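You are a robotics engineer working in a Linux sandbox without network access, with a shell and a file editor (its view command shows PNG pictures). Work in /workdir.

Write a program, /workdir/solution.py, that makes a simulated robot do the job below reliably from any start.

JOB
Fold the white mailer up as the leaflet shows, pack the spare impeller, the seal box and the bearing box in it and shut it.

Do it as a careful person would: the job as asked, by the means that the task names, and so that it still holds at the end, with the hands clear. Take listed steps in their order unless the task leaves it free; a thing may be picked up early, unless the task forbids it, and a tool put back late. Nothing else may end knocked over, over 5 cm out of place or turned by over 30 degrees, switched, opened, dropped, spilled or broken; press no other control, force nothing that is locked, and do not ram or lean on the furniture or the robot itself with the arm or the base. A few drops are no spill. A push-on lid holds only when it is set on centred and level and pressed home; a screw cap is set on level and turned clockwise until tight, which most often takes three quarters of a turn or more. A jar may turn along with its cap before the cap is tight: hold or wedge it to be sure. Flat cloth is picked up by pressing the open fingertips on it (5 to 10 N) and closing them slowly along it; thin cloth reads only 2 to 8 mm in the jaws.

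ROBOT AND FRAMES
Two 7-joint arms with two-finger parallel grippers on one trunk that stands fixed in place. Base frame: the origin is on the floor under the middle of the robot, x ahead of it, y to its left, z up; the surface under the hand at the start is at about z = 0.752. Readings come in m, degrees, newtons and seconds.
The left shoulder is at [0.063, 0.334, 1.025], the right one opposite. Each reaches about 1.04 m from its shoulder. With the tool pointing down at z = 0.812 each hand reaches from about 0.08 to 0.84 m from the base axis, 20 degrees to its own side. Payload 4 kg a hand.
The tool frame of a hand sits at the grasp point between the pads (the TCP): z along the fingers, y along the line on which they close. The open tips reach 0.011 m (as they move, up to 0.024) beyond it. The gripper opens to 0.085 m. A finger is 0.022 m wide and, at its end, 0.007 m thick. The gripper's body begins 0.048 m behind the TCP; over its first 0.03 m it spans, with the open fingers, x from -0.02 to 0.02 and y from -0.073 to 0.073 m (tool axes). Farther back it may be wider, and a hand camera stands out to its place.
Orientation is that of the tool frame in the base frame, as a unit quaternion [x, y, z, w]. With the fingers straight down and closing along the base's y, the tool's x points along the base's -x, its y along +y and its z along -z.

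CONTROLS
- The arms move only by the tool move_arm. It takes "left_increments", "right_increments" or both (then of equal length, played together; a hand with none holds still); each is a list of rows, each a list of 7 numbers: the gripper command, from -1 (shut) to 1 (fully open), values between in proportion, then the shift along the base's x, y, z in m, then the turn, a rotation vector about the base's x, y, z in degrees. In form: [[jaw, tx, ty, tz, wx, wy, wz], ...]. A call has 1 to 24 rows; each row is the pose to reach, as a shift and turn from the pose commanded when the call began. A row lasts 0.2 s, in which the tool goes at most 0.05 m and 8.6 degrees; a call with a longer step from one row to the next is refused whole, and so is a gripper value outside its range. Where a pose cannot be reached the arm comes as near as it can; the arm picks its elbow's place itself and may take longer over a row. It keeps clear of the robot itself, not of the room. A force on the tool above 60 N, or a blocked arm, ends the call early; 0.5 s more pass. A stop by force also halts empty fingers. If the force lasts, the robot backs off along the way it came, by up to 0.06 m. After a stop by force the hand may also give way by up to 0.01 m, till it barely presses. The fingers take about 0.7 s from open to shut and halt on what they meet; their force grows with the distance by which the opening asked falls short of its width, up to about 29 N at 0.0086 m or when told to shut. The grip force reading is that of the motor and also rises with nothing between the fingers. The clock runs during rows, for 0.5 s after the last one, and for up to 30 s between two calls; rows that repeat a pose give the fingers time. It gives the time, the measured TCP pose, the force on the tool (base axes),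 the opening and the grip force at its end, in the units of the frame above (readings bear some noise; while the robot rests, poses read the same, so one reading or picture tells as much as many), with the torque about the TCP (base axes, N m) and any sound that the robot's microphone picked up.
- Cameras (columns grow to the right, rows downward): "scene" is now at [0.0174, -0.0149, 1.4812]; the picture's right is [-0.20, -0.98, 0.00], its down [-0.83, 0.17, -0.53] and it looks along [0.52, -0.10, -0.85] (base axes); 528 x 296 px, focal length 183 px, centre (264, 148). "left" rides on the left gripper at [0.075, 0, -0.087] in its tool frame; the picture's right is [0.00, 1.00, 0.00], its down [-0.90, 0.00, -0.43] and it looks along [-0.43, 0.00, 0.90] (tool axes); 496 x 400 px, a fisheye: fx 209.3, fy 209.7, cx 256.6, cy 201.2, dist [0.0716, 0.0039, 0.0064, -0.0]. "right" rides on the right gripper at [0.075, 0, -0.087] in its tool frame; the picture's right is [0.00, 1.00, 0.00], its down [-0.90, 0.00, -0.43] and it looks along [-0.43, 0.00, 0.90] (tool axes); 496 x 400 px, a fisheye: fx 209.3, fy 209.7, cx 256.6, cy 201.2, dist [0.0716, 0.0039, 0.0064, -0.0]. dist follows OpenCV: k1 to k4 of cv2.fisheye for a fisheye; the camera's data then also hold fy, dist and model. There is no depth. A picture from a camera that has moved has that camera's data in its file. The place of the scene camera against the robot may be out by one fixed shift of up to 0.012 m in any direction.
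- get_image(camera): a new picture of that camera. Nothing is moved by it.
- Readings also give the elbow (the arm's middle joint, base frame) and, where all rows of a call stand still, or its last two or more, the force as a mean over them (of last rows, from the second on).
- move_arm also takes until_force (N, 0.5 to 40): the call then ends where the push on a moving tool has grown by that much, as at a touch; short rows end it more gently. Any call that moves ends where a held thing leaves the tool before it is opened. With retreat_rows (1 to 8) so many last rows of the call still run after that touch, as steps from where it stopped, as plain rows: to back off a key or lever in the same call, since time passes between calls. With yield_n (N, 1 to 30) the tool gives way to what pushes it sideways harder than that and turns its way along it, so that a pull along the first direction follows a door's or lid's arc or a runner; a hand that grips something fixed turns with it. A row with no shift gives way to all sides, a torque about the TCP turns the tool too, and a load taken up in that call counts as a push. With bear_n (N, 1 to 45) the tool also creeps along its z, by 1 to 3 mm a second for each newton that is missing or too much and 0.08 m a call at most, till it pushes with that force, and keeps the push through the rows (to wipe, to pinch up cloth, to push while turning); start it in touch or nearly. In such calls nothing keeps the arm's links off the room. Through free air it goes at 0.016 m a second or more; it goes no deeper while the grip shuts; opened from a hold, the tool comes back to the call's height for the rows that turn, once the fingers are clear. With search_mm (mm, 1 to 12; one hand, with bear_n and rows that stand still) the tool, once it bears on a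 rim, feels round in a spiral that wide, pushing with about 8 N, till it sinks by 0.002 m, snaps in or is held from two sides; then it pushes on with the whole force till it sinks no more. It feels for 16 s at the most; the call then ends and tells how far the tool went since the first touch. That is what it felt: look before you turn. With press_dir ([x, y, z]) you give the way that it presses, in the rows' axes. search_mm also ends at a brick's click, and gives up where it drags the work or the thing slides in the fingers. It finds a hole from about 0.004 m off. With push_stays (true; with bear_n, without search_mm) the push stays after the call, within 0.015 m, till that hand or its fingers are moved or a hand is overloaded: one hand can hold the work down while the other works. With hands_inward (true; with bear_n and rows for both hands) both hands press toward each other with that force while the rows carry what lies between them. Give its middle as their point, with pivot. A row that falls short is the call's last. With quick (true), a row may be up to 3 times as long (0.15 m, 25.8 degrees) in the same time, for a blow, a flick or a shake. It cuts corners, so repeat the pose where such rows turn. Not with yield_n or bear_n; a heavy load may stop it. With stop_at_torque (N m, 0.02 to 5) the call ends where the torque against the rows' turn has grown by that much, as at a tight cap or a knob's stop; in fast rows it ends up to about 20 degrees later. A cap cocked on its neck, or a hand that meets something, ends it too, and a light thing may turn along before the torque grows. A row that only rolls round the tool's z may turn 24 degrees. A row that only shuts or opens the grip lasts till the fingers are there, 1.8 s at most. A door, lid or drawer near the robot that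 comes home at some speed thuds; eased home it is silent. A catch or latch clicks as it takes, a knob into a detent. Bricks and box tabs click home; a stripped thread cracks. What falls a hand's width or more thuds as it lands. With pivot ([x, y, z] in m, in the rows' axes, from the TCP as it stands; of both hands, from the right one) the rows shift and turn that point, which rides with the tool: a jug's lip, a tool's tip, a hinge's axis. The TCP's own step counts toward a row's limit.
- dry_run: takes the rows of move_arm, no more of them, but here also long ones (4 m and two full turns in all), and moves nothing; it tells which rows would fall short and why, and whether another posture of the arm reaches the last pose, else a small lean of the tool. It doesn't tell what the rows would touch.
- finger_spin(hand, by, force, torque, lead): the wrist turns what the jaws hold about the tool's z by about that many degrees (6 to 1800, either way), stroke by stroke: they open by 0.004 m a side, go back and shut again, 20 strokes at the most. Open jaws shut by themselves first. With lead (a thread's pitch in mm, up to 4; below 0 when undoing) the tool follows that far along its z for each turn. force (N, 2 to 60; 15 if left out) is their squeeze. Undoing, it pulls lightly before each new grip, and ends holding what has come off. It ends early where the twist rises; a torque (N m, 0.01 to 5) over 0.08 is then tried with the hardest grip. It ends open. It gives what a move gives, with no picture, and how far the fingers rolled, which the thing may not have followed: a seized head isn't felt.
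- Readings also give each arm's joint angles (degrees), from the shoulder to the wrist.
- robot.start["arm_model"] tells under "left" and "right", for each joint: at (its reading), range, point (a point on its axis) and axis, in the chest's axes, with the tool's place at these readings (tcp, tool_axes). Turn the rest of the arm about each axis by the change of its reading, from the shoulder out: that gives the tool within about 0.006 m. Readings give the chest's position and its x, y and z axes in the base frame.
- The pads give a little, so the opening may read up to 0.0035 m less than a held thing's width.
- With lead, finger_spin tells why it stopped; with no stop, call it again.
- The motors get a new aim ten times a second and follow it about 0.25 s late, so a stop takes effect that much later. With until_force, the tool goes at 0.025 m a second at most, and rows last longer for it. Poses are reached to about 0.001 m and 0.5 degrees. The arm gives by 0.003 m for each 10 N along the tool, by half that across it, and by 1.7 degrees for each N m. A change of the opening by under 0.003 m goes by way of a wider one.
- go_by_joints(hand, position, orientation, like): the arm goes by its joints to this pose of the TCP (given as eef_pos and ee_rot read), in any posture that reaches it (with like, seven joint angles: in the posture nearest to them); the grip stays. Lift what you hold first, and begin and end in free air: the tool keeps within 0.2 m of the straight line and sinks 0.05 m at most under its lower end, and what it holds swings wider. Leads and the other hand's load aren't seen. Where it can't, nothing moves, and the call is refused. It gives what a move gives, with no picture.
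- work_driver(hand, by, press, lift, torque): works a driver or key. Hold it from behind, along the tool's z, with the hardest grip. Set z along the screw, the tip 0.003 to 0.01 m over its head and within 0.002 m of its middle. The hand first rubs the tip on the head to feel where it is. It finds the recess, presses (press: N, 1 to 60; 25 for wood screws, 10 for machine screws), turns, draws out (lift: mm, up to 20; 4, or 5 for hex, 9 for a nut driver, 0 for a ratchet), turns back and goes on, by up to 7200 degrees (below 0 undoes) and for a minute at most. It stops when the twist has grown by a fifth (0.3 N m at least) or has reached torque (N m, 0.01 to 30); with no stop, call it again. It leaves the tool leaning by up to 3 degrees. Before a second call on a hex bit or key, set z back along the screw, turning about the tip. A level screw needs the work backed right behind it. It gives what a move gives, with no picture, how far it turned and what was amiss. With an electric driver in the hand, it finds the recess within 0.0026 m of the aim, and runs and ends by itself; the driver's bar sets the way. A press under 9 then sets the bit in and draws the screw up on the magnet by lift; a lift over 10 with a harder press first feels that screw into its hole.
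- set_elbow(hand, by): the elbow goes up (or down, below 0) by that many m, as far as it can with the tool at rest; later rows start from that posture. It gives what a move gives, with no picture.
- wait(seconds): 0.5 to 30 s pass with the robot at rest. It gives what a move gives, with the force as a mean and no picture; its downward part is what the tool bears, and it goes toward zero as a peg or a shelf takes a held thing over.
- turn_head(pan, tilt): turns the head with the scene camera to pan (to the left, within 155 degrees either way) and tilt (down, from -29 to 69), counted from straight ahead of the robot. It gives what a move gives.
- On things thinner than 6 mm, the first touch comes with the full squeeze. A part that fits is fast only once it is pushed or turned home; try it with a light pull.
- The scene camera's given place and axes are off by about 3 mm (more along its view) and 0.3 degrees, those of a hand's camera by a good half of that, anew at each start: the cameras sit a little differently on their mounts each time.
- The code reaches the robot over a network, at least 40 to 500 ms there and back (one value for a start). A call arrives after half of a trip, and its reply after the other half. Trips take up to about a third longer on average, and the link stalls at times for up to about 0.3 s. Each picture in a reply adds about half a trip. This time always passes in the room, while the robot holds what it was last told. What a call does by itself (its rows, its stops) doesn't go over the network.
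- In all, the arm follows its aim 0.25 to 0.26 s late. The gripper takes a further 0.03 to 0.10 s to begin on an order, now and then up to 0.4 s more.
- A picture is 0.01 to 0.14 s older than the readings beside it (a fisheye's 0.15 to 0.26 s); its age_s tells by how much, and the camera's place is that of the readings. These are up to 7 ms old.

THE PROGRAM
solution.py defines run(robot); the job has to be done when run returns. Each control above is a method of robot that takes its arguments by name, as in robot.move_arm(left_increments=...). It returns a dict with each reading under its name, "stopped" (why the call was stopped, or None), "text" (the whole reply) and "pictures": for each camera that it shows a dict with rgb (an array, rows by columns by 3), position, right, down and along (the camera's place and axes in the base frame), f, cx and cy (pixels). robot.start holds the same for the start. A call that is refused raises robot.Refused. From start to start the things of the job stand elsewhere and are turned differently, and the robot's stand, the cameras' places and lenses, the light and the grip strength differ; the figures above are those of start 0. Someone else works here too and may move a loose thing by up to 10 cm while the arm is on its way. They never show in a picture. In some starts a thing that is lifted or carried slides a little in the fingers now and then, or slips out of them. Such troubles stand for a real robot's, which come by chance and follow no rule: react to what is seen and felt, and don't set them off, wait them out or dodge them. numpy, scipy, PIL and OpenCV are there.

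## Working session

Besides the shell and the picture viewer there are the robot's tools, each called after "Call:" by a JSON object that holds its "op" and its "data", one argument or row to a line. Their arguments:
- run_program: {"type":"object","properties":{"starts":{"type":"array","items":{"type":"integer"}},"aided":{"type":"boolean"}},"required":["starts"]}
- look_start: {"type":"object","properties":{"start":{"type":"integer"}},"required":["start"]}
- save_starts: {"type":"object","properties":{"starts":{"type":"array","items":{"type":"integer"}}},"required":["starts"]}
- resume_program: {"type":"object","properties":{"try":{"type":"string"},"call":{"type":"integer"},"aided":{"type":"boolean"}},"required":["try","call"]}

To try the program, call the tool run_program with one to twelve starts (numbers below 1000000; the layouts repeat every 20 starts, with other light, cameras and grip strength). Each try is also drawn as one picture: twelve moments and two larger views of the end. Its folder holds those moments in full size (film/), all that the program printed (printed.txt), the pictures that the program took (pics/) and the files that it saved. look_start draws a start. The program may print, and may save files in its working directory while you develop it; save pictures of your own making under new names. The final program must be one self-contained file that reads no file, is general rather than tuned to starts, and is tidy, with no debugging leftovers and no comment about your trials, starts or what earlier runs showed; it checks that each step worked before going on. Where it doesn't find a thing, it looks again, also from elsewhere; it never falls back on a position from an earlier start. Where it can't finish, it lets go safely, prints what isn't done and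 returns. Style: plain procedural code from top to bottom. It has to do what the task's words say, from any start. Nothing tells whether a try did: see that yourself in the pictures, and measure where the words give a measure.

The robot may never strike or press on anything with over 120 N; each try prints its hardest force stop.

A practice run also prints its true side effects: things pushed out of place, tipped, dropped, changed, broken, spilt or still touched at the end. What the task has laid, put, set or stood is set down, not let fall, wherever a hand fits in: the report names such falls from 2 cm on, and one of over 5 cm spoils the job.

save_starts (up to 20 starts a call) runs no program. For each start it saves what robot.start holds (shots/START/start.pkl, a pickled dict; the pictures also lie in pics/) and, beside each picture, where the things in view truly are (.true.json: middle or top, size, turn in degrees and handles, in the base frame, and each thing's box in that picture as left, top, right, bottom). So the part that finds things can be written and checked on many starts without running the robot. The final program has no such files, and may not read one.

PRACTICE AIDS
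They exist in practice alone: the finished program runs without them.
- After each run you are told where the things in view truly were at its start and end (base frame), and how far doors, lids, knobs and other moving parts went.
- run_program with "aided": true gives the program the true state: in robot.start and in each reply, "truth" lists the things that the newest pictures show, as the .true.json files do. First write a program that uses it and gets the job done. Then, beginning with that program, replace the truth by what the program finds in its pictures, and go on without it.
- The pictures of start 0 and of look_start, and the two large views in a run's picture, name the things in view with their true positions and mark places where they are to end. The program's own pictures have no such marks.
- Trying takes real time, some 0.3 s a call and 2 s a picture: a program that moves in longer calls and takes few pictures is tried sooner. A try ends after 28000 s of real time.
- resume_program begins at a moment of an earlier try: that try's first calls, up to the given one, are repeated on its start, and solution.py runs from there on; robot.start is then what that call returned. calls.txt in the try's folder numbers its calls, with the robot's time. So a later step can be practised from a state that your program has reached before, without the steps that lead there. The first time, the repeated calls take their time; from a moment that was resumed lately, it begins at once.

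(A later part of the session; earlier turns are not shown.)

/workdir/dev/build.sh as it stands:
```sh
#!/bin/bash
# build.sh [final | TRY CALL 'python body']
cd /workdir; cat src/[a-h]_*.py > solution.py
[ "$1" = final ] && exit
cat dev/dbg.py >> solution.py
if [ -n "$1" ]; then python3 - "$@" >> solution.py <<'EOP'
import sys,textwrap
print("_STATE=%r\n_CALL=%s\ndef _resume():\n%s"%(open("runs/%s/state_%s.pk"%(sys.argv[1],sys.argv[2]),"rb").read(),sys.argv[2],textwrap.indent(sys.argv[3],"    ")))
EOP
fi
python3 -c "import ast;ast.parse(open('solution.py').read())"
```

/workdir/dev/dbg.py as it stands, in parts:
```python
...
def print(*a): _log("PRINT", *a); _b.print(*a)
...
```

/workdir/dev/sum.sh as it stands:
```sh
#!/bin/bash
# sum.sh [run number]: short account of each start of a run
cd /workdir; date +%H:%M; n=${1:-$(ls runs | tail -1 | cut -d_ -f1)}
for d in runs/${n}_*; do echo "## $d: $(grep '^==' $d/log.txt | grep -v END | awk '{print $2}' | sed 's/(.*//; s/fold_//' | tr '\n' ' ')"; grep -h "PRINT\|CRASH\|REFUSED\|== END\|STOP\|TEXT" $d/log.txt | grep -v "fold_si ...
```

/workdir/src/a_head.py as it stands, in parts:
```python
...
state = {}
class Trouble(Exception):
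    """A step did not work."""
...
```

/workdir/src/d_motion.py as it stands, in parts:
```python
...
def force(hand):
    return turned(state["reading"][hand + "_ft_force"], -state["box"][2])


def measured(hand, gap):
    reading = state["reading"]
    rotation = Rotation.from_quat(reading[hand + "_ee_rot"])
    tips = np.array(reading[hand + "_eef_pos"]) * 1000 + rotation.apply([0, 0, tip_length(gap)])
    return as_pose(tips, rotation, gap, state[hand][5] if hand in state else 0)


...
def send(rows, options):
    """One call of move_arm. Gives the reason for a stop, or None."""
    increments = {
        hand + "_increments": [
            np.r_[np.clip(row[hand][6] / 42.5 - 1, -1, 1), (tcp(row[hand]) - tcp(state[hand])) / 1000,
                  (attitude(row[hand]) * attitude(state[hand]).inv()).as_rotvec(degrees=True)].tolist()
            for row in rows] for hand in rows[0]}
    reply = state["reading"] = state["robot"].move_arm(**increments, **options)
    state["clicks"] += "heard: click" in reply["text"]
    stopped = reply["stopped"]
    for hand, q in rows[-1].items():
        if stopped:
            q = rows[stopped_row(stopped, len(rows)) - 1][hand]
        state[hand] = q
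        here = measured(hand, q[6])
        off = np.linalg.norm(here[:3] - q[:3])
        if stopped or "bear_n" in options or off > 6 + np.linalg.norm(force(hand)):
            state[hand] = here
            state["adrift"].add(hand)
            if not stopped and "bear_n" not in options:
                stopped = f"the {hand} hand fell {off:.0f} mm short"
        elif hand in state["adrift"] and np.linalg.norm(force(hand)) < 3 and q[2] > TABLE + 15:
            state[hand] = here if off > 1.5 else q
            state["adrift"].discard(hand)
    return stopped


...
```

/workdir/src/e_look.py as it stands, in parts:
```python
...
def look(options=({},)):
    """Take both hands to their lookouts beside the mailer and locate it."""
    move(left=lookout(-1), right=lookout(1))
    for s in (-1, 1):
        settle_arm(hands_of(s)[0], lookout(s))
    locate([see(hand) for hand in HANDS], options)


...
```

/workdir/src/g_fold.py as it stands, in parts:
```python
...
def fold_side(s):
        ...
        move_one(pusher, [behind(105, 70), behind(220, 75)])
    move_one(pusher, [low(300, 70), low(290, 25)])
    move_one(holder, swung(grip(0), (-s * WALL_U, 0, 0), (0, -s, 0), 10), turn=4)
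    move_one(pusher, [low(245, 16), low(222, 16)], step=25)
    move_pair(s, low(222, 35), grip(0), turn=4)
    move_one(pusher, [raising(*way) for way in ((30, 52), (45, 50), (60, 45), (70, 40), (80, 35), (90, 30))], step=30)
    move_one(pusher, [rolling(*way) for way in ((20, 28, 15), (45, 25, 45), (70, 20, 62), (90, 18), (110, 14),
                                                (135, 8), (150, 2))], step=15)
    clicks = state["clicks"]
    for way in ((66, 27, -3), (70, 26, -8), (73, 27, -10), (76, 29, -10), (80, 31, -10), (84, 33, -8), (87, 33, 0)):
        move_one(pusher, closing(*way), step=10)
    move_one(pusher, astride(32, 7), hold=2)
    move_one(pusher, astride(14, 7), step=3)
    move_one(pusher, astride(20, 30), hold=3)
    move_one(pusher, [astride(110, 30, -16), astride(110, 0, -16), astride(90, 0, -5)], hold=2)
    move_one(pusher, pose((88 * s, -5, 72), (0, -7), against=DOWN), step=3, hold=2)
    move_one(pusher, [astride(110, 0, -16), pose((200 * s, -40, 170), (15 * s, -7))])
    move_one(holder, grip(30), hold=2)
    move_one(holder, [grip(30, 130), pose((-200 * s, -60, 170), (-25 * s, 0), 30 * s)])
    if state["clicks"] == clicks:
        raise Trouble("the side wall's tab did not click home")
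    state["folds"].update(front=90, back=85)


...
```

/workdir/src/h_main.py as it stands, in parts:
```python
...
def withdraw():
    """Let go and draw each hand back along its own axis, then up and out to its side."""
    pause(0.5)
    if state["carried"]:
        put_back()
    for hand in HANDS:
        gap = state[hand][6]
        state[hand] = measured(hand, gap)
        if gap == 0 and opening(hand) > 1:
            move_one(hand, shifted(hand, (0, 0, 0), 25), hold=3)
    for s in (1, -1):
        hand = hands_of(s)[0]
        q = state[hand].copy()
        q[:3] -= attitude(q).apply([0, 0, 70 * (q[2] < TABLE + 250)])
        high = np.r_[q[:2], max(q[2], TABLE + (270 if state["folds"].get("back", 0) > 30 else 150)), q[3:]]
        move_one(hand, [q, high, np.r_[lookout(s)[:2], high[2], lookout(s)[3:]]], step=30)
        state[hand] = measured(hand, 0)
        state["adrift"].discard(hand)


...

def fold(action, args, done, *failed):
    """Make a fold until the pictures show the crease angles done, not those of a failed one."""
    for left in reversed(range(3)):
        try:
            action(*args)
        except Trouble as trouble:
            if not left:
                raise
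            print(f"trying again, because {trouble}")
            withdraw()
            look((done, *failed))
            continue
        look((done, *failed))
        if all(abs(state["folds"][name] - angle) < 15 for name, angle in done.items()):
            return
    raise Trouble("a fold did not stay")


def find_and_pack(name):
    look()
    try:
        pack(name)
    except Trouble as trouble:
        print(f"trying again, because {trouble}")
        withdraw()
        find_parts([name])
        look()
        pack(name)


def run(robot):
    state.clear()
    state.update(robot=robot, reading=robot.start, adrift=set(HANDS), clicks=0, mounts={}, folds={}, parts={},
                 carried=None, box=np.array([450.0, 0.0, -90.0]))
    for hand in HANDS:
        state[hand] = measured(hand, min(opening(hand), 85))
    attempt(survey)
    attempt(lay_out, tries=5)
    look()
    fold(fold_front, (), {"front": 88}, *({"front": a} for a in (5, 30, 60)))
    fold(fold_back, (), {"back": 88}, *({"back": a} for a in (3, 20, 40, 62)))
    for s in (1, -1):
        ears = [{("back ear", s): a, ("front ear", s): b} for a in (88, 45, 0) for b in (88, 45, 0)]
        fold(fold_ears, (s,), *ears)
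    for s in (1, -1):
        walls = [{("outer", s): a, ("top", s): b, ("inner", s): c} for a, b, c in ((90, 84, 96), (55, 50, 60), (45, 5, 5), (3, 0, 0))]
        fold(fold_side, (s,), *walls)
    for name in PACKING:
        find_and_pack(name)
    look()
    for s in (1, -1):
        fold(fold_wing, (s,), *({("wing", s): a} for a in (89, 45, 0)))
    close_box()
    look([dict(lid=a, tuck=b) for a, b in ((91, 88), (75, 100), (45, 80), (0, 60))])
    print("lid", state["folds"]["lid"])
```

Call:
{"op": "run_program", "data": {
  "starts": [14,6,10,1,2,4,8,12],
  "aided": true
}}

```text
start 14: the program ran to its end; ended at 166 s after 88 calls; force stops 0; side effects: none; picture: runs/041_start14/film.png
truly, at the start (base frame, m): white mailer middle [0.436, -0.028, 0.753], turned -81.0 degrees; spare impeller middle [0.352, 0.368, 0.76], turned 37.0 degrees; white mailer inside top [0.44, -0.027, 0.755], turned -81.0 degrees; seal box middle [0.596, -0.29, 0.76], turned -121.0 degrees; bearing box middle [0.35, -0.283, 0.76], turned 121.0 degrees; white mailer right inner wall middle [0.469, -0.237, 0.753], turned to 0.0 degrees (shut 90.0, open 0.0); white mailer right wall top middle [0.463, -0.197, 0.753], turned to 0.0 degrees (shut 90.0, open 0.0); white mailer right outer wall middle [0.457, -0.157, 0.753], turned to -0.0 degrees (shut 90.0, open 0.0); white mailer right back ear middle [0.54, -0.125, 0.753], turned to 0.0 degrees (shut 90.0, open 0.0); white mailer left wall top middle [0.409, 0.142, 0.753], turned to 0.0 degrees (shut 90.0, open 0.0); white mailer left inner wall middle [0.403, 0.181, 0.753], turned to 0.0 degrees (shut 90.0, open 0.0); white mailer left outer wall middle [0.416, 0.102, 0.753], turned to -0.0 degrees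 (shut 90.0, open 0.0); white mailer right front ear middle [0.367, -0.153, 0.753], turned to -0.0 degrees (shut 90.0, open 0.0); white mailer left back ear middle [0.505, 0.097, 0.753], turned to 0.0 degrees (shut 90.0, open 0.0); white mailer right lid wing middle [0.626, -0.109, 0.753], turned to 0.0 degrees (shut 90.0, open 0.0); white mailer left front ear middle [0.332, 0.07, 0.753], turned to -0.0 degrees (shut 90.0, open 0.0)
truly, at the end (base frame, m): white mailer middle [0.447, 0.003, 0.754], turned -89.0 degrees; spare impeller middle [0.352, 0.368, 0.76], turned 37.0 degrees; white mailer inside top [0.451, 0.003, 0.755], turned -89.0 degrees; seal box middle [0.596, -0.29, 0.76], turned -121.0 degrees; bearing box middle [0.35, -0.283, 0.76], turned 121.0 degrees; white mailer front wall middle [0.393, 0.002, 0.791], turned to 87.2 degrees (shut 90.0, open 0.0); white mailer left front ear middle [0.388, 0.114, 0.789], turned to -12.1 degrees (shut 90.0, open 0.0); white mailer right front ear middle [0.39, -0.11, 0.789], turned to -12.1 degrees (shut 90.0, open 0.0); white mailer right inner wall middle [0.449, -0.209, 0.754], turned to -0.0 degrees (shut 90.0, open 0.0); white mailer right wall top middle [0.448, -0.169, 0.754], turned to 0.0 degrees (shut 90.0, open 0.0); white mailer left outer wall middle [0.445, 0.134, 0.754], turned to 0.2 degrees (shut 90.0, open 0.0); white mailer right outer wall middle [0.448, -0.128, 0.754], turned to 0.3 degrees (shut 90.0, open 0.0); white mailer right back ear middle [0.535, -0.109, 0.754], turned to 0.1 degrees (shut 90.0, open 0.0); white mailer left wall top middle [0.445, 0.174, 0.754], turned to -0.0 degrees (shut 90.0, open 0.0); white mailer right lid wing middle [0.623, -0.105, 0.754], turned to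 0.0 degrees (shut 90.0, open 0.0); white mailer back wall middle [0.536, 0.003, 0.754], turned to 0.1 degrees (shut 90.0, open 0.0)
truly, parts that move: white mailer right inner wall turns from 90 (shut) to 0 (open) degrees: 0 at the start, 0 to 0 on the way, -0 at the end; white mailer right wall top turns from 90 (shut) to 0 (open) degrees: 0 at the start, 0 to 0 on the way, 0 at the end; white mailer right outer wall turns from 90 (shut) to 0 (open) degrees: -0 at the start, -0 to 0.8 on the way, 0.3 at the end; white mailer right back ear turns from 90 (shut) to 0 (open) degrees: 0 at the start, 0 to 0.1 on the way, 0.1 at the end; white mailer left wall top turns from 90 (shut) to 0 (open) degrees: 0 at the start, 0 to 0 on the way, -0 at the end; white mailer left inner wall turns from 90 (shut) to 0 (open) degrees: 0 at the start, 0 to 0 on the way, -0 at the end; white mailer left outer wall turns from 90 (shut) to 0 (open) degrees: -0 at the start, -0 to 0.7 on the way, 0.2 at the end; white mailer right front ear turns from 90 (shut) to 0 (open) degrees: -0 at the start, -26.3 to -0 on the way, -12.1 at the end
trying again, because the right hand fell 17 mm short
trying again, because the front wall did not come up

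start 6: the program ran to its end; ended at 268 s after 139 calls; force stops 0; side effects: none; picture: runs/041_start6/film.png
truly, at the start (base frame, m): white mailer middle [0.564, -0.017, 0.753], turned 110.0 degrees; spare impeller middle [0.407, 0.263, 0.76], turned -16.0 degrees; white mailer inside top [0.56, -0.019, 0.755], turned 110.0 degrees; seal box middle [0.532, -0.24, 0.76], turned -73.0 degrees; bearing box middle [0.368, -0.459, 0.76], turned -179.0 degrees; white mailer right back ear middle [0.443, 0.058, 0.753], turned to 0.0 degrees (shut 90.0, open 0.0); white mailer right wall top middle [0.504, 0.144, 0.753], turned to 0.0 degrees (shut 90.0, open 0.0); white mailer right outer wall middle [0.518, 0.106, 0.753], turned to -0.0 degrees (shut 90.0, open 0.0); white mailer right inner wall middle [0.49, 0.181, 0.753], turned to 0.0 degrees (shut 90.0, open 0.0); white mailer right lid wing middle [0.361, 0.025, 0.753], turned to 0.0 degrees (shut 90.0, open 0.0); white mailer right front ear middle [0.607, 0.119, 0.753], turned to -0.0 degrees (shut 90.0, open 0.0); white mailer back wall middle [0.48, -0.048, 0.753], turned to -0.0 degrees (shut 90.0, open 0.0); white mailer left lid wing middle [0.437, -0.181, 0.753], turned to 0.0 degrees (shut 90.0, open 0.0); white mailer left inner wall middle [0.637, -0.216, 0.753], turned to 0.0 degrees (shut 90.0, open 0.0); white mailer left back ear middle [0.521, -0.153, 0.753], turned to 0.0 degrees (shut 90.0, open 0.0); white mailer left wall top middle [0.623, -0.178, 0.753], turned to 0.0 degrees (shut 90.0, open 0.0)
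truly, at the end (base frame, m): white mailer middle [0.453, 0.004, 0.754], turned -94.0 degrees; spare impeller middle [0.432, 0.371, 0.76], turned -16.0 degrees; white mailer inside top [0.457, 0.003, 0.755], turned -94.0 degrees; seal box middle [0.585, -0.353, 0.76], turned -73.0 degrees; bearing box middle [0.368, -0.459, 0.76], turned -179.0 degrees; white mailer front wall middle [0.4, 0.007, 0.791], turned to 87.5 degrees (shut 90.0, open 0.0); white mailer left front ear middle [0.402, 0.119, 0.789], turned to -13.1 degrees (shut 90.0, open 0.0); white mailer right front ear middle [0.388, -0.105, 0.789], turned to -13.1 degrees (shut 90.0, open 0.0); white mailer right inner wall middle [0.44, -0.208, 0.755], turned to -0.0 degrees (shut 90.0, open 0.0); white mailer left outer wall middle [0.461, 0.134, 0.754], turned to 0.3 degrees (shut 90.0, open 0.0); white mailer right wall top middle [0.442, -0.168, 0.754], turned to 0.0 degrees (shut 90.0, open 0.0); white mailer right outer wall middle [0.445, -0.127, 0.754], turned to 0.5 degrees (shut 90.0, open 0.0); white mailer right back ear middle [0.533, -0.114, 0.754], turned to 0.1 degrees (shut 90.0, open 0.0); white mailer left wall top middle [0.464, 0.175, 0.754], turned to -0.0 degrees (shut 90.0, open 0.0); white mailer right lid wing middle [0.621, -0.117, 0.754], turned to 0.1 degrees (shut 90.0, open 0.0); white mailer back wall middle [0.542, -0.002, 0.754], turned to 0.1 degrees (shut 90.0, open 0.0)
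truly, parts that move: white mailer right back ear turns from 90 (shut) to 0 (open) degrees: 0 at the start, 0 to 0.1 on the way, 0.1 at the end; white mailer right wall top turns from 90 (shut) to 0 (open) degrees: 0 at the start, 0 to 0 on the way, 0 at the end; white mailer right outer wall turns from 90 (shut) to 0 (open) degrees: -0 at the start, -0 to 0.9 on the way, 0.5 at the end; white mailer right inner wall turns from 90 (shut) to 0 (open) degrees: 0 at the start, 0 to 0 on the way, -0 at the end; white mailer right lid wing turns from 90 (shut) to 0 (open) degrees: 0 at the start, 0 to 0.1 on the way, 0.1 at the end; white mailer right front ear turns from 90 (shut) to 0 (open) degrees: -0 at the start, -27.7 to -0 on the way, -13.1 at the end; white mailer back wall turns from 90 (shut) to 0 (open) degrees: -0 at the start, -0 to 3.9 on the way, 0.1 at the end; white mailer left lid wing turns from 90 (shut) to 0 (open) degrees: 0 at the start, 0 to 0.1 on the way, 0.1 at the end
trying again, because the right hand fell 16 mm short
trying again, because the front wall did not come up

start 10: the program ran to its end; ended at 196 s after 106 calls; force stops 0; side effects: none; picture: runs/041_start10/film.png
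truly, at the start (base frame, m): white mailer middle [0.38, 0.057, 0.753], turned -81.0 degrees; spare impeller middle [0.453, 0.419, 0.76], turned 121.0 degrees; white mailer inside top [0.384, 0.057, 0.755], turned -81.0 degrees; seal box middle [0.3, -0.147, 0.76], turned -68.0 degrees; bearing box middle [0.473, -0.325, 0.76], turned 37.0 degrees; white mailer left lid wing middle [0.535, 0.193, 0.753], turned to 0.0 degrees (shut 90.0, open 0.0); white mailer left back ear middle [0.448, 0.182, 0.753], turned to 0.0 degrees (shut 90.0, open 0.0); white mailer left wall top middle [0.352, 0.226, 0.753], turned to 0.0 degrees (shut 90.0, open 0.0); white mailer left outer wall middle [0.359, 0.186, 0.753], turned to -0.0 degrees (shut 90.0, open 0.0); white mailer left inner wall middle [0.346, 0.266, 0.753], turned to 0.0 degrees (shut 90.0, open 0.0); white mailer lid middle [0.554, 0.085, 0.753], turned to -0.0 degrees (shut 90.0, open 0.0); white mailer back wall middle [0.468, 0.071, 0.753], turned to -0.0 degrees (shut 90.0, open 0.0); white mailer right inner wall middle [0.414, -0.152, 0.753], turned to 0.0 degrees (shut 90.0, open 0.0); white mailer right wall top middle [0.408, -0.113, 0.753], turned to 0.0 degrees (shut 90.0, open 0.0); white mailer right back ear middle [0.485, -0.04, 0.753], turned to 0.0 degrees (shut 90.0, open 0.0); white mailer tuck flap middle [0.637, 0.099, 0.753], turned to -0.0 degrees (shut 90.0, open 0.0)
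truly, at the end (base frame, m): white mailer middle [0.396, 0.003, 0.754], turned -90.0 degrees; spare impeller middle [0.453, 0.419, 0.76], turned 121.0 degrees; white mailer inside top [0.4, 0.003, 0.755], turned -90.0 degrees; seal box middle [0.577, -0.265, 0.76], turned -69.0 degrees; bearing box middle [0.473, -0.325, 0.76], turned 37.0 degrees; white mailer front wall middle [0.343, 0.003, 0.791], turned to 87.6 degrees (shut 90.0, open 0.0); white mailer left front ear middle [0.337, 0.115, 0.789], turned to -13.2 degrees (shut 90.0, open 0.0); white mailer right front ear middle [0.338, -0.11, 0.789], turned to -13.2 degrees (shut 90.0, open 0.0); white mailer right inner wall middle [0.396, -0.209, 0.754], turned to 0.0 degrees (shut 90.0, open 0.0); white mailer left outer wall middle [0.396, 0.134, 0.754], turned to 0.3 degrees (shut 90.0, open 0.0); white mailer right wall top middle [0.396, -0.169, 0.754], turned to -0.0 degrees (shut 90.0, open 0.0); white mailer right outer wall middle [0.396, -0.128, 0.754], turned to 0.5 degrees (shut 90.0, open 0.0); white mailer right back ear middle [0.484, -0.11, 0.754], turned to 0.2 degrees (shut 90.0, open 0.0); white mailer left wall top middle [0.396, 0.175, 0.754], turned to -0.0 degrees (shut 90.0, open 0.0); white mailer right lid wing middle [0.572, -0.106, 0.754], turned to 0.1 degrees (shut 90.0, open 0.0); white mailer back wall middle [0.485, 0.003, 0.754], turned to 0.1 degrees (shut 90.0, open 0.0)
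truly, parts that move: white mailer left lid wing turns from 90 (shut) to 0 (open) degrees: 0 at the start, 0 to 0.1 on the way, 0 at the end; white mailer left back ear turns from 90 (shut) to 0 (open) degrees: 0 at the start, 0 to 0.1 on the way, 0.1 at the end; white mailer left wall top turns from 90 (shut) to 0 (open) degrees: 0 at the start, 0 to 0 on the way, -0 at the end; white mailer left outer wall turns from 90 (shut) to 0 (open) degrees: -0 at the start, -0 to 0.8 on the way, 0.3 at the end; white mailer left inner wall turns from 90 (shut) to 0 (open) degrees: 0 at the start, 0 to 0 on the way, 0 at the end; white mailer lid turns from 90 (shut) to 0 (open) degrees: -0 at the start, -0.1 to -0 on the way, -0.1 at the end; white mailer back wall turns from 90 (shut) to 0 (open) degrees: -0 at the start, -0 to 5.2 on the way, 0.1 at the end; white mailer right inner wall turns from 90 (shut) to 0 (open) degrees: 0 at the start, 0 to 0 on the way, 0 at the end
trying again, because the right hand fell 16 mm short
trying again, because the front wall did not come up

start 1: the program ran to its end; ended at 259 s after 127 calls; force stops 0; side effects: none; picture: runs/041_start1/film.png
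truly, at the start (base frame, m): white mailer middle [0.539, 0.052, 0.753], turned -72.0 degrees; spare impeller middle [0.495, 0.339, 0.76], turned 151.0 degrees; white mailer inside top [0.543, 0.053, 0.755], turned -72.0 degrees; seal box middle [0.755, -0.086, 0.76], turned -175.0 degrees; bearing box middle [0.498, -0.179, 0.76], turned -31.0 degrees; white mailer left wall top middle [0.487, 0.215, 0.753], turned to 0.0 degrees (shut 90.0, open 0.0); white mailer left inner wall middle [0.475, 0.253, 0.753], turned to 0.0 degrees (shut 90.0, open 0.0); white mailer left outer wall middle [0.5, 0.177, 0.753], turned to -0.0 degrees (shut 90.0, open 0.0); white mailer right inner wall middle [0.603, -0.15, 0.753], turned to 0.0 degrees (shut 90.0, open 0.0); white mailer right front ear middle [0.49, -0.082, 0.753], turned to -0.0 degrees (shut 90.0, open 0.0); white mailer right wall top middle [0.591, -0.112, 0.753], turned to 0.0 degrees (shut 90.0, open 0.0); white mailer left back ear middle [0.589, 0.186, 0.753], turned to 0.0 degrees (shut 90.0, open 0.0); white mailer left front ear middle [0.422, 0.133, 0.753], turned to -0.0 degrees (shut 90.0, open 0.0); white mailer right outer wall middle [0.579, -0.073, 0.753], turned to -0.0 degrees (shut 90.0, open 0.0); white mailer left lid wing middle [0.673, 0.209, 0.753], turned to 0.0 degrees (shut 90.0, open 0.0); white mailer back wall middle [0.624, 0.079, 0.753], turned to -0.0 degrees (shut 90.0, open 0.0)
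truly, at the end (base frame, m): white mailer middle [0.491, 0.001, 0.754], turned -89.0 degrees; spare impeller middle [0.481, 0.38, 0.76], turned 151.0 degrees; white mailer inside top [0.495, 0.001, 0.755], turned -89.0 degrees; seal box middle [0.656, -0.272, 0.76], turned -175.0 degrees; bearing box middle [0.555, -0.332, 0.76], turned -31.0 degrees; white mailer front wall middle [0.438, 0.0, 0.791], turned to 86.8 degrees (shut 90.0, open 0.0); white mailer left front ear middle [0.432, 0.113, 0.789], turned to -11.6 degrees (shut 90.0, open 0.0); white mailer right front ear middle [0.434, -0.112, 0.789], turned to -11.6 degrees (shut 90.0, open 0.0); white mailer right inner wall middle [0.493, -0.211, 0.754], turned to -0.0 degrees (shut 90.0, open 0.0); white mailer right wall top middle [0.493, -0.171, 0.754], turned to -0.0 degrees (shut 90.0, open 0.0); white mailer left outer wall middle [0.49, 0.132, 0.754], turned to 0.0 degrees (shut 90.0, open 0.0); white mailer right outer wall middle [0.493, -0.13, 0.754], turned to 0.0 degrees (shut 90.0, open 0.0); white mailer right back ear middle [0.58, -0.111, 0.754], turned to 0.1 degrees (shut 90.0, open 0.0); white mailer left wall top middle [0.49, 0.173, 0.754], turned to -0.0 degrees (shut 90.0, open 0.0); white mailer right lid wing middle [0.668, -0.107, 0.754], turned to 0.1 degrees (shut 90.0, open 0.0); white mailer back wall middle [0.581, 0.002, 0.754], turned to 0.0 degrees (shut 90.0, open 0.0)
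truly, parts that move: white mailer left wall top turns from 90 (shut) to 0 (open) degrees: 0 at the start, 0 to 0 on the way, -0 at the end; white mailer left inner wall turns from 90 (shut) to 0 (open) degrees: 0 at the start, 0 to 0 on the way, -0 at the end; white mailer left outer wall turns from 90 (shut) to 0 (open) degrees: -0 at the start, -0 to 0.7 on the way, 0 at the end; white mailer right inner wall turns from 90 (shut) to 0 (open) degrees: 0 at the start, 0 to 0 on the way, -0 at the end; white mailer right front ear turns from 90 (shut) to 0 (open) degrees: -0 at the start, -25.4 to 0.3 on the way, -11.6 at the end; white mailer right wall top turns from 90 (shut) to 0 (open) degrees: 0 at the start, 0 to 0 on the way, -0 at the end; white mailer left back ear turns from 90 (shut) to 0 (open) degrees: 0 at the start, 0 to 0.1 on the way, 0.1 at the end; white mailer left front ear turns from 90 (shut) to 0 (open) degrees: -0 at the start, -25.4 to -0 on the way, -11.6 at the end
trying again, because the right hand fell 20 mm short
trying again, because the front wall did not come up

start 2: the program ran to its end; ended at 204 s after 106 calls; force stops 0; side effects: none; picture: runs/041_start2/film.png
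truly, at the start (base frame, m): white mailer middle [0.362, -0.067, 0.753], turned -66.0 degrees; spare impeller middle [0.325, 0.27, 0.76], turned 41.0 degrees; white mailer inside top [0.366, -0.066, 0.755], turned -66.0 degrees; seal box middle [0.332, -0.424, 0.76], turned 99.0 degrees; bearing box middle [0.429, -0.382, 0.76], turned 76.0 degrees; white mailer left back ear middle [0.397, 0.071, 0.753], turned to 0.0 degrees (shut 90.0, open 0.0); white mailer back wall middle [0.444, -0.031, 0.753], turned to -0.0 degrees (shut 90.0, open 0.0); white mailer left outer wall middle [0.309, 0.052, 0.753], turned to -0.0 degrees (shut 90.0, open 0.0); white mailer left wall top middle [0.293, 0.09, 0.753], turned to 0.0 degrees (shut 90.0, open 0.0); white mailer left front ear middle [0.237, 0.0, 0.753], turned to -0.0 degrees (shut 90.0, open 0.0); white mailer front wall middle [0.281, -0.103, 0.753], turned to -0.0 degrees (shut 90.0, open 0.0); white mailer left lid wing middle [0.478, 0.104, 0.753], turned to 0.0 degrees (shut 90.0, open 0.0); white mailer lid middle [0.524, 0.004, 0.753], turned to -0.0 degrees (shut 90.0, open 0.0); white mailer left inner wall middle [0.276, 0.126, 0.753], turned to 0.0 degrees (shut 90.0, open 0.0); white mailer right back ear middle [0.488, -0.135, 0.753], turned to 0.0 degrees (shut 90.0, open 0.0); white mailer right outer wall middle [0.415, -0.187, 0.753], turned to -0.0 degrees (shut 90.0, open 0.0)
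truly, at the end (base frame, m): white mailer middle [0.393, 0.003, 0.754], turned -89.0 degrees; spare impeller middle [0.432, 0.364, 0.76], turned 41.0 degrees; white mailer inside top [0.397, 0.003, 0.755], turned -89.0 degrees; seal box middle [0.332, -0.424, 0.76], turned 99.0 degrees; bearing box middle [0.429, -0.382, 0.76], turned 76.0 degrees; white mailer front wall middle [0.34, 0.002, 0.791], turned to 87.8 degrees (shut 90.0, open 0.0); white mailer left front ear middle [0.334, 0.114, 0.789], turned to -13.2 degrees (shut 90.0, open 0.0); white mailer right front ear middle [0.336, -0.11, 0.789], turned to -13.2 degrees (shut 90.0, open 0.0); white mailer right inner wall middle [0.396, -0.209, 0.755], turned to 0.0 degrees (shut 90.0, open 0.0); white mailer left outer wall middle [0.392, 0.134, 0.754], turned to 0.3 degrees (shut 90.0, open 0.0); white mailer right wall top middle [0.395, -0.169, 0.754], turned to 0.1 degrees (shut 90.0, open 0.0); white mailer right outer wall middle [0.395, -0.128, 0.754], turned to 0.5 degrees (shut 90.0, open 0.0); white mailer right back ear middle [0.482, -0.109, 0.754], turned to 0.1 degrees (shut 90.0, open 0.0); white mailer left wall top middle [0.391, 0.175, 0.754], turned to -0.0 degrees (shut 90.0, open 0.0); white mailer right lid wing middle [0.57, -0.105, 0.754], turned to 0.1 degrees (shut 90.0, open 0.0); white mailer back wall middle [0.482, 0.004, 0.754], turned to 0.1 degrees (shut 90.0, open 0.0)
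truly, parts that move: white mailer left back ear turns from 90 (shut) to 0 (open) degrees: 0 at the start, 0 to 0.6 on the way, 0.5 at the end; white mailer back wall turns from 90 (shut) to 0 (open) degrees: -0 at the start, -0 to 4.9 on the way, 0.1 at the end; white mailer left outer wall turns from 90 (shut) to 0 (open) degrees: -0 at the start, -0 to 0.8 on the way, 0.3 at the end; white mailer left wall top turns from 90 (shut) to 0 (open) degrees: 0 at the start, 0 to 0 on the way, -0 at the end; white mailer left front ear turns from 90 (shut) to 0 (open) degrees: -0 at the start, -27.9 to -0 on the way, -13.2 at the end; white mailer front wall turns from 90 (shut) to 0 (open) degrees: -0 at the start, -0 to 147.1 on the way, 87.8 at the end; white mailer left lid wing turns from 90 (shut) to 0 (open) degrees: 0 at the start, 0 to 0 on the way, 0 at the end; white mailer lid turns from 90 (shut) to 0 (open) degrees: -0 at the start, -0.1 to -0 on the way, -0.1 at the end
trying again, because the right hand fell 16 mm short
trying again, because the front wall did not come up

start 4: the program ran to its end; ended at 239 s after 115 calls; force stops 0; side effects: none; picture: runs/041_start4/film.png
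truly, at the start (base frame, m): white mailer middle [0.562, 0.16, 0.753], turned -21.0 degrees; spare impeller middle [0.534, 0.51, 0.76], turned 127.0 degrees; white mailer inside top [0.563, 0.164, 0.755], turned -21.0 degrees; seal box middle [0.481, -0.08, 0.76], turned 17.0 degrees; bearing box middle [0.47, -0.339, 0.76], turned -28.0 degrees; white mailer left lid wing middle [0.524, 0.363, 0.753], turned to 0.0 degrees (shut 90.0, open 0.0); white mailer left back ear middle [0.489, 0.283, 0.753], turned to 0.0 degrees (shut 90.0, open 0.0); white mailer lid middle [0.626, 0.325, 0.753], turned to -0.0 degrees (shut 90.0, open 0.0); white mailer back wall middle [0.594, 0.243, 0.753], turned to -0.0 degrees (shut 90.0, open 0.0); white mailer front wall middle [0.53, 0.078, 0.753], turned to -0.0 degrees (shut 90.0, open 0.0); white mailer tuck flap middle [0.657, 0.403, 0.753], turned to -0.0 degrees (shut 90.0, open 0.0); white mailer left outer wall middle [0.44, 0.208, 0.753], turned to -0.0 degrees (shut 90.0, open 0.0); white mailer left front ear middle [0.425, 0.12, 0.753], turned to -0.0 degrees (shut 90.0, open 0.0); white mailer left wall top middle [0.402, 0.223, 0.753], turned to -0.0 degrees (shut 90.0, open 0.0); white mailer right front ear middle [0.635, 0.038, 0.753], turned to -0.0 degrees (shut 90.0, open 0.0); white mailer left inner wall middle [0.365, 0.237, 0.753], turned to -0.0 degrees (shut 90.0, open 0.0)
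truly, at the end (base frame, m): white mailer middle [0.491, 0.002, 0.754], turned -90.0 degrees; spare impeller middle [0.534, 0.51, 0.76], turned 127.0 degrees; white mailer inside top [0.495, 0.002, 0.755], turned -90.0 degrees; seal box middle [0.6, -0.295, 0.76], turned 17.0 degrees; bearing box middle [0.456, -0.371, 0.76], turned -28.0 degrees; white mailer front wall middle [0.437, 0.002, 0.791], turned to 87.3 degrees (shut 90.0, open 0.0); white mailer left front ear middle [0.432, 0.114, 0.789], turned to -12.5 degrees (shut 90.0, open 0.0); white mailer right front ear middle [0.433, -0.11, 0.789], turned to -12.5 degrees (shut 90.0, open 0.0); white mailer right inner wall middle [0.492, -0.209, 0.754], turned to -0.0 degrees (shut 90.0, open 0.0); white mailer right wall top middle [0.492, -0.169, 0.754], turned to -0.0 degrees (shut 90.0, open 0.0); white mailer left outer wall middle [0.49, 0.133, 0.754], turned to 0.2 degrees (shut 90.0, open 0.0); white mailer right outer wall middle [0.492, -0.129, 0.754], turned to 0.4 degrees (shut 90.0, open 0.0); white mailer right back ear middle [0.579, -0.11, 0.754], turned to 0.1 degrees (shut 90.0, open 0.0); white mailer left wall top middle [0.489, 0.174, 0.754], turned to 0.0 degrees (shut 90.0, open 0.0); white mailer right lid wing middle [0.667, -0.106, 0.754], turned to 0.0 degrees (shut 90.0, open 0.0); white mailer back wall middle [0.58, 0.003, 0.754], turned to 0.1 degrees (shut 90.0, open 0.0)
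truly, parts that move: white mailer left lid wing turns from 90 (shut) to 0 (open) degrees: 0 at the start, 0 to 0.1 on the way, 0.1 at the end; white mailer left back ear turns from 90 (shut) to 0 (open) degrees: 0 at the start, 0 to 0.1 on the way, 0.1 at the end; white mailer lid turns from 90 (shut) to 0 (open) degrees: -0 at the start, -0.1 to -0 on the way, -0.1 at the end; white mailer back wall turns from 90 (shut) to 0 (open) degrees: -0 at the start, -0 to 3.1 on the way, 0.1 at the end; white mailer front wall turns from 90 (shut) to 0 (open) degrees: -0 at the start, -0.7 to 146.3 on the way, 87.3 at the end; white mailer tuck flap turns from 90 (shut) to 0 (open) degrees: -0 at the start, -0 to -0 on the way, -0 at the end; white mailer left outer wall turns from 90 (shut) to 0 (open) degrees: -0 at the start, -0 to 0.7 on the way, 0.2 at the end; white mailer left front ear turns from 90 (shut) to 0 (open) degrees: -0 at the start, -26.8 to 0.1 on the way, -12.5 at the end
trying again, because the right hand fell 19 mm short
trying again, because the front wall did not come up

start 8: the program ran to its end; ended at 244 s after 114 calls; force stops 0; side effects: none; picture: runs/041_start8/film.png
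truly, at the start (base frame, m): white mailer middle [0.5, 0.117, 0.753], turned -143.0 degrees; spare impeller middle [0.524, 0.335, 0.76], turned 160.0 degrees; white mailer inside top [0.502, 0.114, 0.755], turned -143.0 degrees; seal box middle [0.558, -0.285, 0.76], turned -109.0 degrees; bearing box middle [0.481, -0.222, 0.76], turned 122.0 degrees; white mailer right lid wing middle [0.518, -0.089, 0.753], turned to 0.0 degrees (shut 90.0, open 0.0); white mailer front wall middle [0.446, 0.187, 0.753], turned to -0.0 degrees (shut 90.0, open 0.0); white mailer left front ear middle [0.537, 0.255, 0.753], turned to -0.0 degrees (shut 90.0, open 0.0); white mailer left outer wall middle [0.604, 0.196, 0.753], turned to -0.0 degrees (shut 90.0, open 0.0); white mailer left wall top middle [0.637, 0.22, 0.753], turned to 0.0 degrees (shut 90.0, open 0.0); white mailer right back ear middle [0.463, -0.021, 0.753], turned to 0.0 degrees (shut 90.0, open 0.0); white mailer tuck flap middle [0.657, -0.091, 0.753], turned to -0.0 degrees (shut 90.0, open 0.0); white mailer back wall middle [0.554, 0.046, 0.753], turned to -0.0 degrees (shut 90.0, open 0.0); white mailer left back ear middle [0.643, 0.115, 0.753], turned to 0.0 degrees (shut 90.0, open 0.0); white mailer right front ear middle [0.357, 0.118, 0.753], turned to -0.0 degrees (shut 90.0, open 0.0); white mailer left inner wall middle [0.669, 0.245, 0.753], turned to 0.0 degrees (shut 90.0, open 0.0)
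truly, at the end (base frame, m): white mailer middle [0.435, 0.003, 0.754], turned -93.0 degrees; spare impeller middle [0.516, 0.38, 0.76], turned 160.0 degrees; white mailer inside top [0.438, 0.002, 0.755], turned -93.0 degrees; seal box middle [0.558, -0.285, 0.76], turned -109.0 degrees; bearing box middle [0.481, -0.36, 0.76], turned 122.0 degrees; white mailer front wall middle [0.382, 0.005, 0.791], turned to 87.8 degrees (shut 90.0, open 0.0); white mailer left front ear middle [0.382, 0.118, 0.789], turned to -13.1 degrees (shut 90.0, open 0.0); white mailer right front ear middle [0.371, -0.106, 0.789], turned to -13.1 degrees (shut 90.0, open 0.0); white mailer right inner wall middle [0.423, -0.209, 0.754], turned to -0.0 degrees (shut 90.0, open 0.0); white mailer right wall top middle [0.426, -0.169, 0.754], turned to -0.0 degrees (shut 90.0, open 0.0); white mailer left outer wall middle [0.441, 0.133, 0.754], turned to 0.2 degrees (shut 90.0, open 0.0); white mailer right outer wall middle [0.428, -0.128, 0.754], turned to 0.4 degrees (shut 90.0, open 0.0); white mailer right back ear middle [0.516, -0.115, 0.754], turned to 0.2 degrees (shut 90.0, open 0.0); white mailer left wall top middle [0.443, 0.174, 0.754], turned to 0.0 degrees (shut 90.0, open 0.0); white mailer right lid wing middle [0.604, -0.116, 0.754], turned to 0.0 degrees (shut 90.0, open 0.0); white mailer back wall middle [0.524, -0.002, 0.754], turned to 0.0 degrees (shut 90.0, open 0.0)
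truly, parts that move: white mailer right lid wing turns from 90 (shut) to 0 (open) degrees: 0 at the start, 0 to 0.1 on the way, 0 at the end; white mailer front wall turns from 90 (shut) to 0 (open) degrees: -0 at the start, -0.5 to 147.2 on the way, 87.8 at the end; white mailer left front ear turns from 90 (shut) to 0 (open) degrees: -0 at the start, -27.9 to 0.1 on the way, -13.1 at the end; white mailer left outer wall turns from 90 (shut) to 0 (open) degrees: -0 at the start, -0 to 0.7 on the way, 0.2 at the end; white mailer left wall top turns from 90 (shut) to 0 (open) degrees: 0 at the start, 0 to 0 on the way, 0 at the end; white mailer right back ear turns from 90 (shut) to 0 (open) degrees: 0 at the start, 0 to 0.2 on the way, 0.2 at the end; white mailer tuck flap turns from 90 (shut) to 0 (open) degrees: -0 at the start, -0 to -0 on the way, -0 at the end; white mailer back wall turns from 90 (shut) to 0 (open) degrees: -0 at the start, -0 to 3.2 on the way, 0 at the end
trying again, because the right hand fell 17 mm short
trying again, because the front wall did not come up

start 12: the program ran to its end; ended at 221 s after 101 calls; force stops 0; side effects: none; picture: runs/041_start12/film.png
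truly, at the start (base frame, m): white mailer middle [0.571, -0.079, 0.753], turned -115.0 degrees; spare impeller middle [0.501, 0.196, 0.76], turned -3.0 degrees; white mailer inside top [0.575, -0.08, 0.755], turned -115.0 degrees; seal box middle [0.603, -0.322, 0.76], turned -113.0 degrees; bearing box middle [0.692, -0.365, 0.76], turned -114.0 degrees; white mailer right inner wall middle [0.482, -0.271, 0.753], turned to 0.0 degrees (shut 90.0, open 0.0); white mailer right wall top middle [0.499, -0.235, 0.753], turned to 0.0 degrees (shut 90.0, open 0.0); white mailer right outer wall middle [0.516, -0.198, 0.753], turned to -0.0 degrees (shut 90.0, open 0.0); white mailer right front ear middle [0.444, -0.144, 0.753], turned to -0.0 degrees (shut 90.0, open 0.0); white mailer right back ear middle [0.603, -0.218, 0.753], turned to 0.0 degrees (shut 90.0, open 0.0); white mailer front wall middle [0.49, -0.041, 0.753], turned to -0.0 degrees (shut 90.0, open 0.0); white mailer right lid wing middle [0.684, -0.252, 0.753], turned to 0.0 degrees (shut 90.0, open 0.0); white mailer left front ear middle [0.539, 0.06, 0.753], turned to -0.0 degrees (shut 90.0, open 0.0); white mailer back wall middle [0.652, -0.116, 0.753], turned to -0.0 degrees (shut 90.0, open 0.0); white mailer lid middle [0.731, -0.153, 0.753], turned to -0.0 degrees (shut 90.0, open 0.0); white mailer left outer wall middle [0.626, 0.04, 0.753], turned to -0.0 degrees (shut 90.0, open 0.0)
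truly, at the end (base frame, m): white mailer middle [0.541, 0.003, 0.754], turned -93.0 degrees; spare impeller middle [0.608, 0.323, 0.76], turned -4.0 degrees; white mailer inside top [0.545, 0.003, 0.755], turned -93.0 degrees; seal box middle [0.603, -0.322, 0.76], turned -113.0 degrees; bearing box middle [0.692, -0.365, 0.76], turned -114.0 degrees; white mailer front wall middle [0.488, 0.005, 0.791], turned to 87.5 degrees (shut 90.0, open 0.0); white mailer left front ear middle [0.488, 0.118, 0.789], turned to -13.2 degrees (shut 90.0, open 0.0); white mailer right front ear middle [0.477, -0.106, 0.789], turned to -13.2 degrees (shut 90.0, open 0.0); white mailer right inner wall middle [0.53, -0.209, 0.755], turned to 0.0 degrees (shut 90.0, open 0.0); white mailer right wall top middle [0.532, -0.169, 0.754], turned to 0.0 degrees (shut 90.0, open 0.0); white mailer left outer wall middle [0.547, 0.134, 0.754], turned to 0.3 degrees (shut 90.0, open 0.0); white mailer right outer wall middle [0.534, -0.128, 0.754], turned to 0.5 degrees (shut 90.0, open 0.0); white mailer right back ear middle [0.622, -0.114, 0.754], turned to 0.1 degrees (shut 90.0, open 0.0); white mailer left wall top middle [0.549, 0.174, 0.754], turned to -0.0 degrees (shut 90.0, open 0.0); white mailer right lid wing middle [0.71, -0.115, 0.754], turned to 0.0 degrees (shut 90.0, open 0.0); white mailer back wall middle [0.63, -0.002, 0.754], turned to 0.0 degrees (shut 90.0, open 0.0)
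truly, parts that move: white mailer right inner wall turns from 90 (shut) to 0 (open) degrees: 0 at the start, 0 to 0 on the way, 0 at the end; white mailer right wall top turns from 90 (shut) to 0 (open) degrees: 0 at the start, 0 to 0 on the way, 0 at the end; white mailer right outer wall turns from 90 (shut) to 0 (open) degrees: -0 at the start, -0 to 0.8 on the way, 0.5 at the end; white mailer right front ear turns from 90 (shut) to 0 (open) degrees: -0 at the start, -27.8 to 0.1 on the way, -13.2 at the end; white mailer right back ear turns from 90 (shut) to 0 (open) degrees: 0 at the start, 0 to 0.1 on the way, 0.1 at the end; white mailer front wall turns from 90 (shut) to 0 (open) degrees: -0 at the start, -1.1 to 146.6 on the way, 87.5 at the end; white mailer right lid wing turns from 90 (shut) to 0 (open) degrees: 0 at the start, 0 to 0.1 on the way, 0 at the end; white mailer left front ear turns from 90 (shut) to 0 (open) degrees: -0 at the start, -27.8 to 0.3 on the way, -13.2 at the end
trying again, because the right hand fell 22 mm short
trying again, because the front wall did not come up
```

```bash
cd /workdir; dev/sum.sh
```

```text
19:12
## runs/041_start1: survey lay_out park park park slide_blank front withdraw front withdraw 
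#59 96s set_down:756  R(371,-101,1)F(0,-1,1)g44.2 | bea=(370,-102,8)y41 STOP stopped in row 5 (right hand): the force on the tool changed by as much as was asked; the commanded pose now lies on the row's line, as far along as the 
PRINT trying again, because the right hand fell 20 mm short
PRINT trying again, because the front wall did not come up
CRASH run:1360 | run:1265 | fold:1235 | withdraw:1196 | move_one:513 | move:508 Trouble('the right hand fell 20 mm short')
== END lfe=-12 rfe=-12 fw=87
## runs/041_start10: survey lay_out park slide_blank front withdraw front withdraw 
PRINT trying again, because the right hand fell 16 mm short
PRINT trying again, because the front wall did not come up
CRASH run:1360 | run:1265 | fold:1235 | withdraw:1196 | move_one:513 | move:508 Trouble('the right hand fell 16 mm short')
== END lfe=-13 row=1 rfe=-13 fw=88
## runs/041_start12: survey lay_out park slide_blank front withdraw front withdraw 
PRINT trying again, because the right hand fell 22 mm short
PRINT trying again, because the front wall did not come up
CRASH run:1360 | run:1265 | fold:1235 | withdraw:1196 | move_one:513 | move:508 Trouble('the right hand fell 19 mm short')
== END fw=88 lfe=-13 rfe=-13 row=1
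## runs/041_start14: survey lay_out slide_blank front withdraw front withdraw 
PRINT trying again, because the right hand fell 17 mm short
PRINT trying again, because the front wall did not come up
CRASH run:1360 | run:1265 | fold:1235 | withdraw:1196 | move_one:513 | move:508 Trouble('the right hand fell 17 mm short')
== END lfe=-12 rfe=-12 fw=87
## runs/041_start2: survey lay_out park slide_blank front withdraw front withdraw 
PRINT trying again, because the right hand fell 16 mm short
PRINT trying again, because the front wall did not come up
CRASH run:1360 | run:1265 | fold:1235 | withdraw:1196 | move_one:513 | move:508 Trouble('the right hand fell 15 mm short')
== END fw=88 lbe=1 lfe=-13 row=1 rfe=-13
## runs/041_start4: survey lay_out park park slide_blank front withdraw front withdraw 
PRINT trying again, because the right hand fell 19 mm short
PRINT trying again, because the front wall did not come up
CRASH run:1360 | run:1265 | fold:1235 | withdraw:1196 | move_one:513 | move:508 Trouble('the right hand fell 21 mm short')
== END fw=87 lfe=-12 rfe=-12
## runs/041_start6: survey lay_out park park slide_blank slide_blank front withdraw front withdraw 
PRINT trying again, because the right hand fell 16 mm short
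PRINT trying again, because the front wall did not come up
CRASH run:1360 | run:1265 | fold:1235 | withdraw:1196 | move_one:513 | move:508 Trouble('the right hand fell 17 mm short')
== END rfe=-13 row=1 fw=88 lfe=-13
## runs/041_start8: survey lay_out park park slide_blank front withdraw front withdraw 
PRINT trying again, because the right hand fell 17 mm short
PRINT trying again, because the front wall did not come up
CRASH run:1360 | run:1265 | fold:1235 | withdraw:1196 | move_one:513 | move:508 Trouble('the right hand fell 17 mm short')
== END fw=88 lfe=-13 rfe=-13
```

```bash
cd /workdir; cat > dev/ed.py <<'E'
def sub(f,a,b,n=1):
    f='/workdir/src/'+[x for x in __import__('os').listdir('/workdir/src') if x.startswith(f+'_')][0] if len(f)==1 else f
    s=open(f).read(); assert a in s,(f,a); open(f,'w').write(s.replace(a,b,n))
def cut(f,a,b,new):
    f='/workdir/src/'+[x for x in __import__('os').listdir('/workdir/src') if x.startswith(f+'_')][0] if len(f)==1 else f
    s=open(f).read(); i=s.index(a); j=s.index(b,i+1) if b else len(s); open(f,'w').write(s[:i]+new+s[j:])
E
python3 - <<'E'
exec(open('/workdir/dev/ed.py').read())
sub('d','''        if stopped or "bear_n" in options or off > 6 + np.linalg.norm(force(hand)):''','''        slack = 40 if hand in state["adrift"] else 7 + np.linalg.norm(force(hand))
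        if stopped or "bear_n" in options or off > slack:''')
sub('h','''        state[hand] = measured(hand, gap)
        if gap == 0''','''        state[hand] = measured(hand, gap)
        state["adrift"].add(hand)
        if gap == 0''')
cut('h','def fold(','def find_and_pack','''def fold(action, args, done, *failed, clicks=0):
    """Make a fold until the pictures show the crease angles done, not those of a failed one."""
    clicks += state["clicks"]
    for _ in range(3):
        try:
            action(*args)
        except Trouble as trouble:
            print(f"looking again, because {trouble}")
            withdraw()
        look((done, *failed))
        if state["clicks"] >= clicks and all(abs(state["folds"][name] - angle) < 15 for name, angle in done.items()):
            return
    raise Trouble("a fold did not stay")


''')
sub('h','fold(fold_side, (s,), *walls)','fold(fold_side, (s,), *walls, clicks=1)')
sub('g','''    clicks = state["clicks"]
''','')
sub('g','''    if state["clicks"] == clicks:
        raise Trouble("the side wall's tab did not click home")
''','')
E
dev/build.sh; grep -h "FIT\|PART" runs/041_start{1,4,6,8}/log.txt | cut -c1-150
```

```text
   FIT (539.8,51.5,-72.3) err(0.8,-0.5,-0.3) 719 0.99  | all 710
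   PART spare impeller moved 1 err(0.5,0.1,28.6)
   PART spare impeller moved 0 err(0.5,0.4,30.1)
   PART seal box moved 8 err(0.4,0.1,-0.0)
   PART seal box moved 1 err(-0.6,0.3,0.6)
   PART bearing box moved 7 err(0.8,-0.3,89.5)
   PART bearing box moved 1 err(1.3,0.4,89.5)
   FIT (540.3,52.0,-72.3) err(1.3,-0.0,-0.3) 492 0.96  | all 470
   FIT (486.9,-0.3,-88.2) err(0.9,-0.3,-0.2) 652 0.98  | all 637
   FIT (487.3,-0.4,-88.2) err(1.3,-0.4,-0.2) 688 0.97  | all 668
   FIT (491.4,1.4,-89.4) err(1.4,-0.6,0.6) 715 0.92 front=86 | all 657 587 590 519
   FIT (561.2,159.4,-21.5) err(-0.8,-0.6,-0.5) 589 0.97  | all 572
   PART bearing box moved 12 err(-0.7,-0.3,1.5)
   PART bearing box moved 0 err(-0.9,-0.2,89.8)
   PART seal box moved 12 err(-0.6,-0.1,-0.4)
   PART seal box moved 0 err(-0.7,-0.0,-0.4)
   FIT (561.4,159.8,-21.5) err(-0.6,-0.2,-0.5) 406 0.97  | all 392
   FIT (484.4,-1.8,-88.5) err(-0.6,-0.8,-0.5) 653 0.99  | all 646
   FIT (485.1,-1.3,-88.5) err(0.1,-0.3,-0.5) 682 0.98  | all 665
   FIT (488.8,0.6,-89.7) err(-0.2,-0.4,0.3) 698 0.92 front=87 | all 645 569 575 503
   FIT (563.3,-16.6,110.4) err(-0.7,0.4,0.4) 787 0.98  | all 775
   PART spare impeller moved 5 err(0.1,0.3,15.9)
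   PART spare impeller moved 0 err(0.3,0.6,17.5)
   PART seal box moved 6 err(-0.0,0.1,-0.4)
   PART seal box moved 0 err(0.2,0.4,0.1)
   FIT (563.9,-17.5,-249.5) err(-0.1,-0.5,0.5) 496 0.95  | all 472
   FIT (436.5,1.0,-170.1) err(-0.5,-0.0,-0.1) 713 0.98  | all 699
   FIT (436.7,1.7,-170.3) err(-0.3,0.7,-0.3) 359 0.98  | all 351
   FIT (447.2,0.5,-92.1) err(-0.8,0.5,-0.1) 850 0.98  | all 832
   FIT (447.5,0.4,-92.1) err(-0.5,0.4,-0.1) 826 0.97  | all 799
   FIT (452.2,2.3,-93.5) err(0.2,0.3,0.5) 697 0.91 front=87 | all 638 474 486 501
   FIT (499.7,116.2,-143.0) err(-0.3,-0.8,0.0) 693 0.98  | all 678
   PART spare impeller moved 4 err(-0.6,-0.3,19.5)
   PART spare impeller moved 0 err(-0.2,-0.3,20.5)
   PART bearing box moved 3 err(-1.1,-0.9,89.8)
   PART bearing box moved 0 err(-0.9,-0.8,-90.0)
   FIT (499.6,116.3,-143.0) err(-0.4,-0.7,-0.0) 388 0.96  | all 373
   FIT (429.2,-0.7,-91.9) err(-0.8,-0.7,0.1) 723 0.98  | all 709
   FIT (429.5,-0.6,-91.9) err(-0.5,-0.6,0.1) 679 0.97  | all 661
   FIT (433.1,1.2,-93.1) err(0.1,-0.8,-0.1) 717 0.91 front=87 | all 655 591 596 568
```

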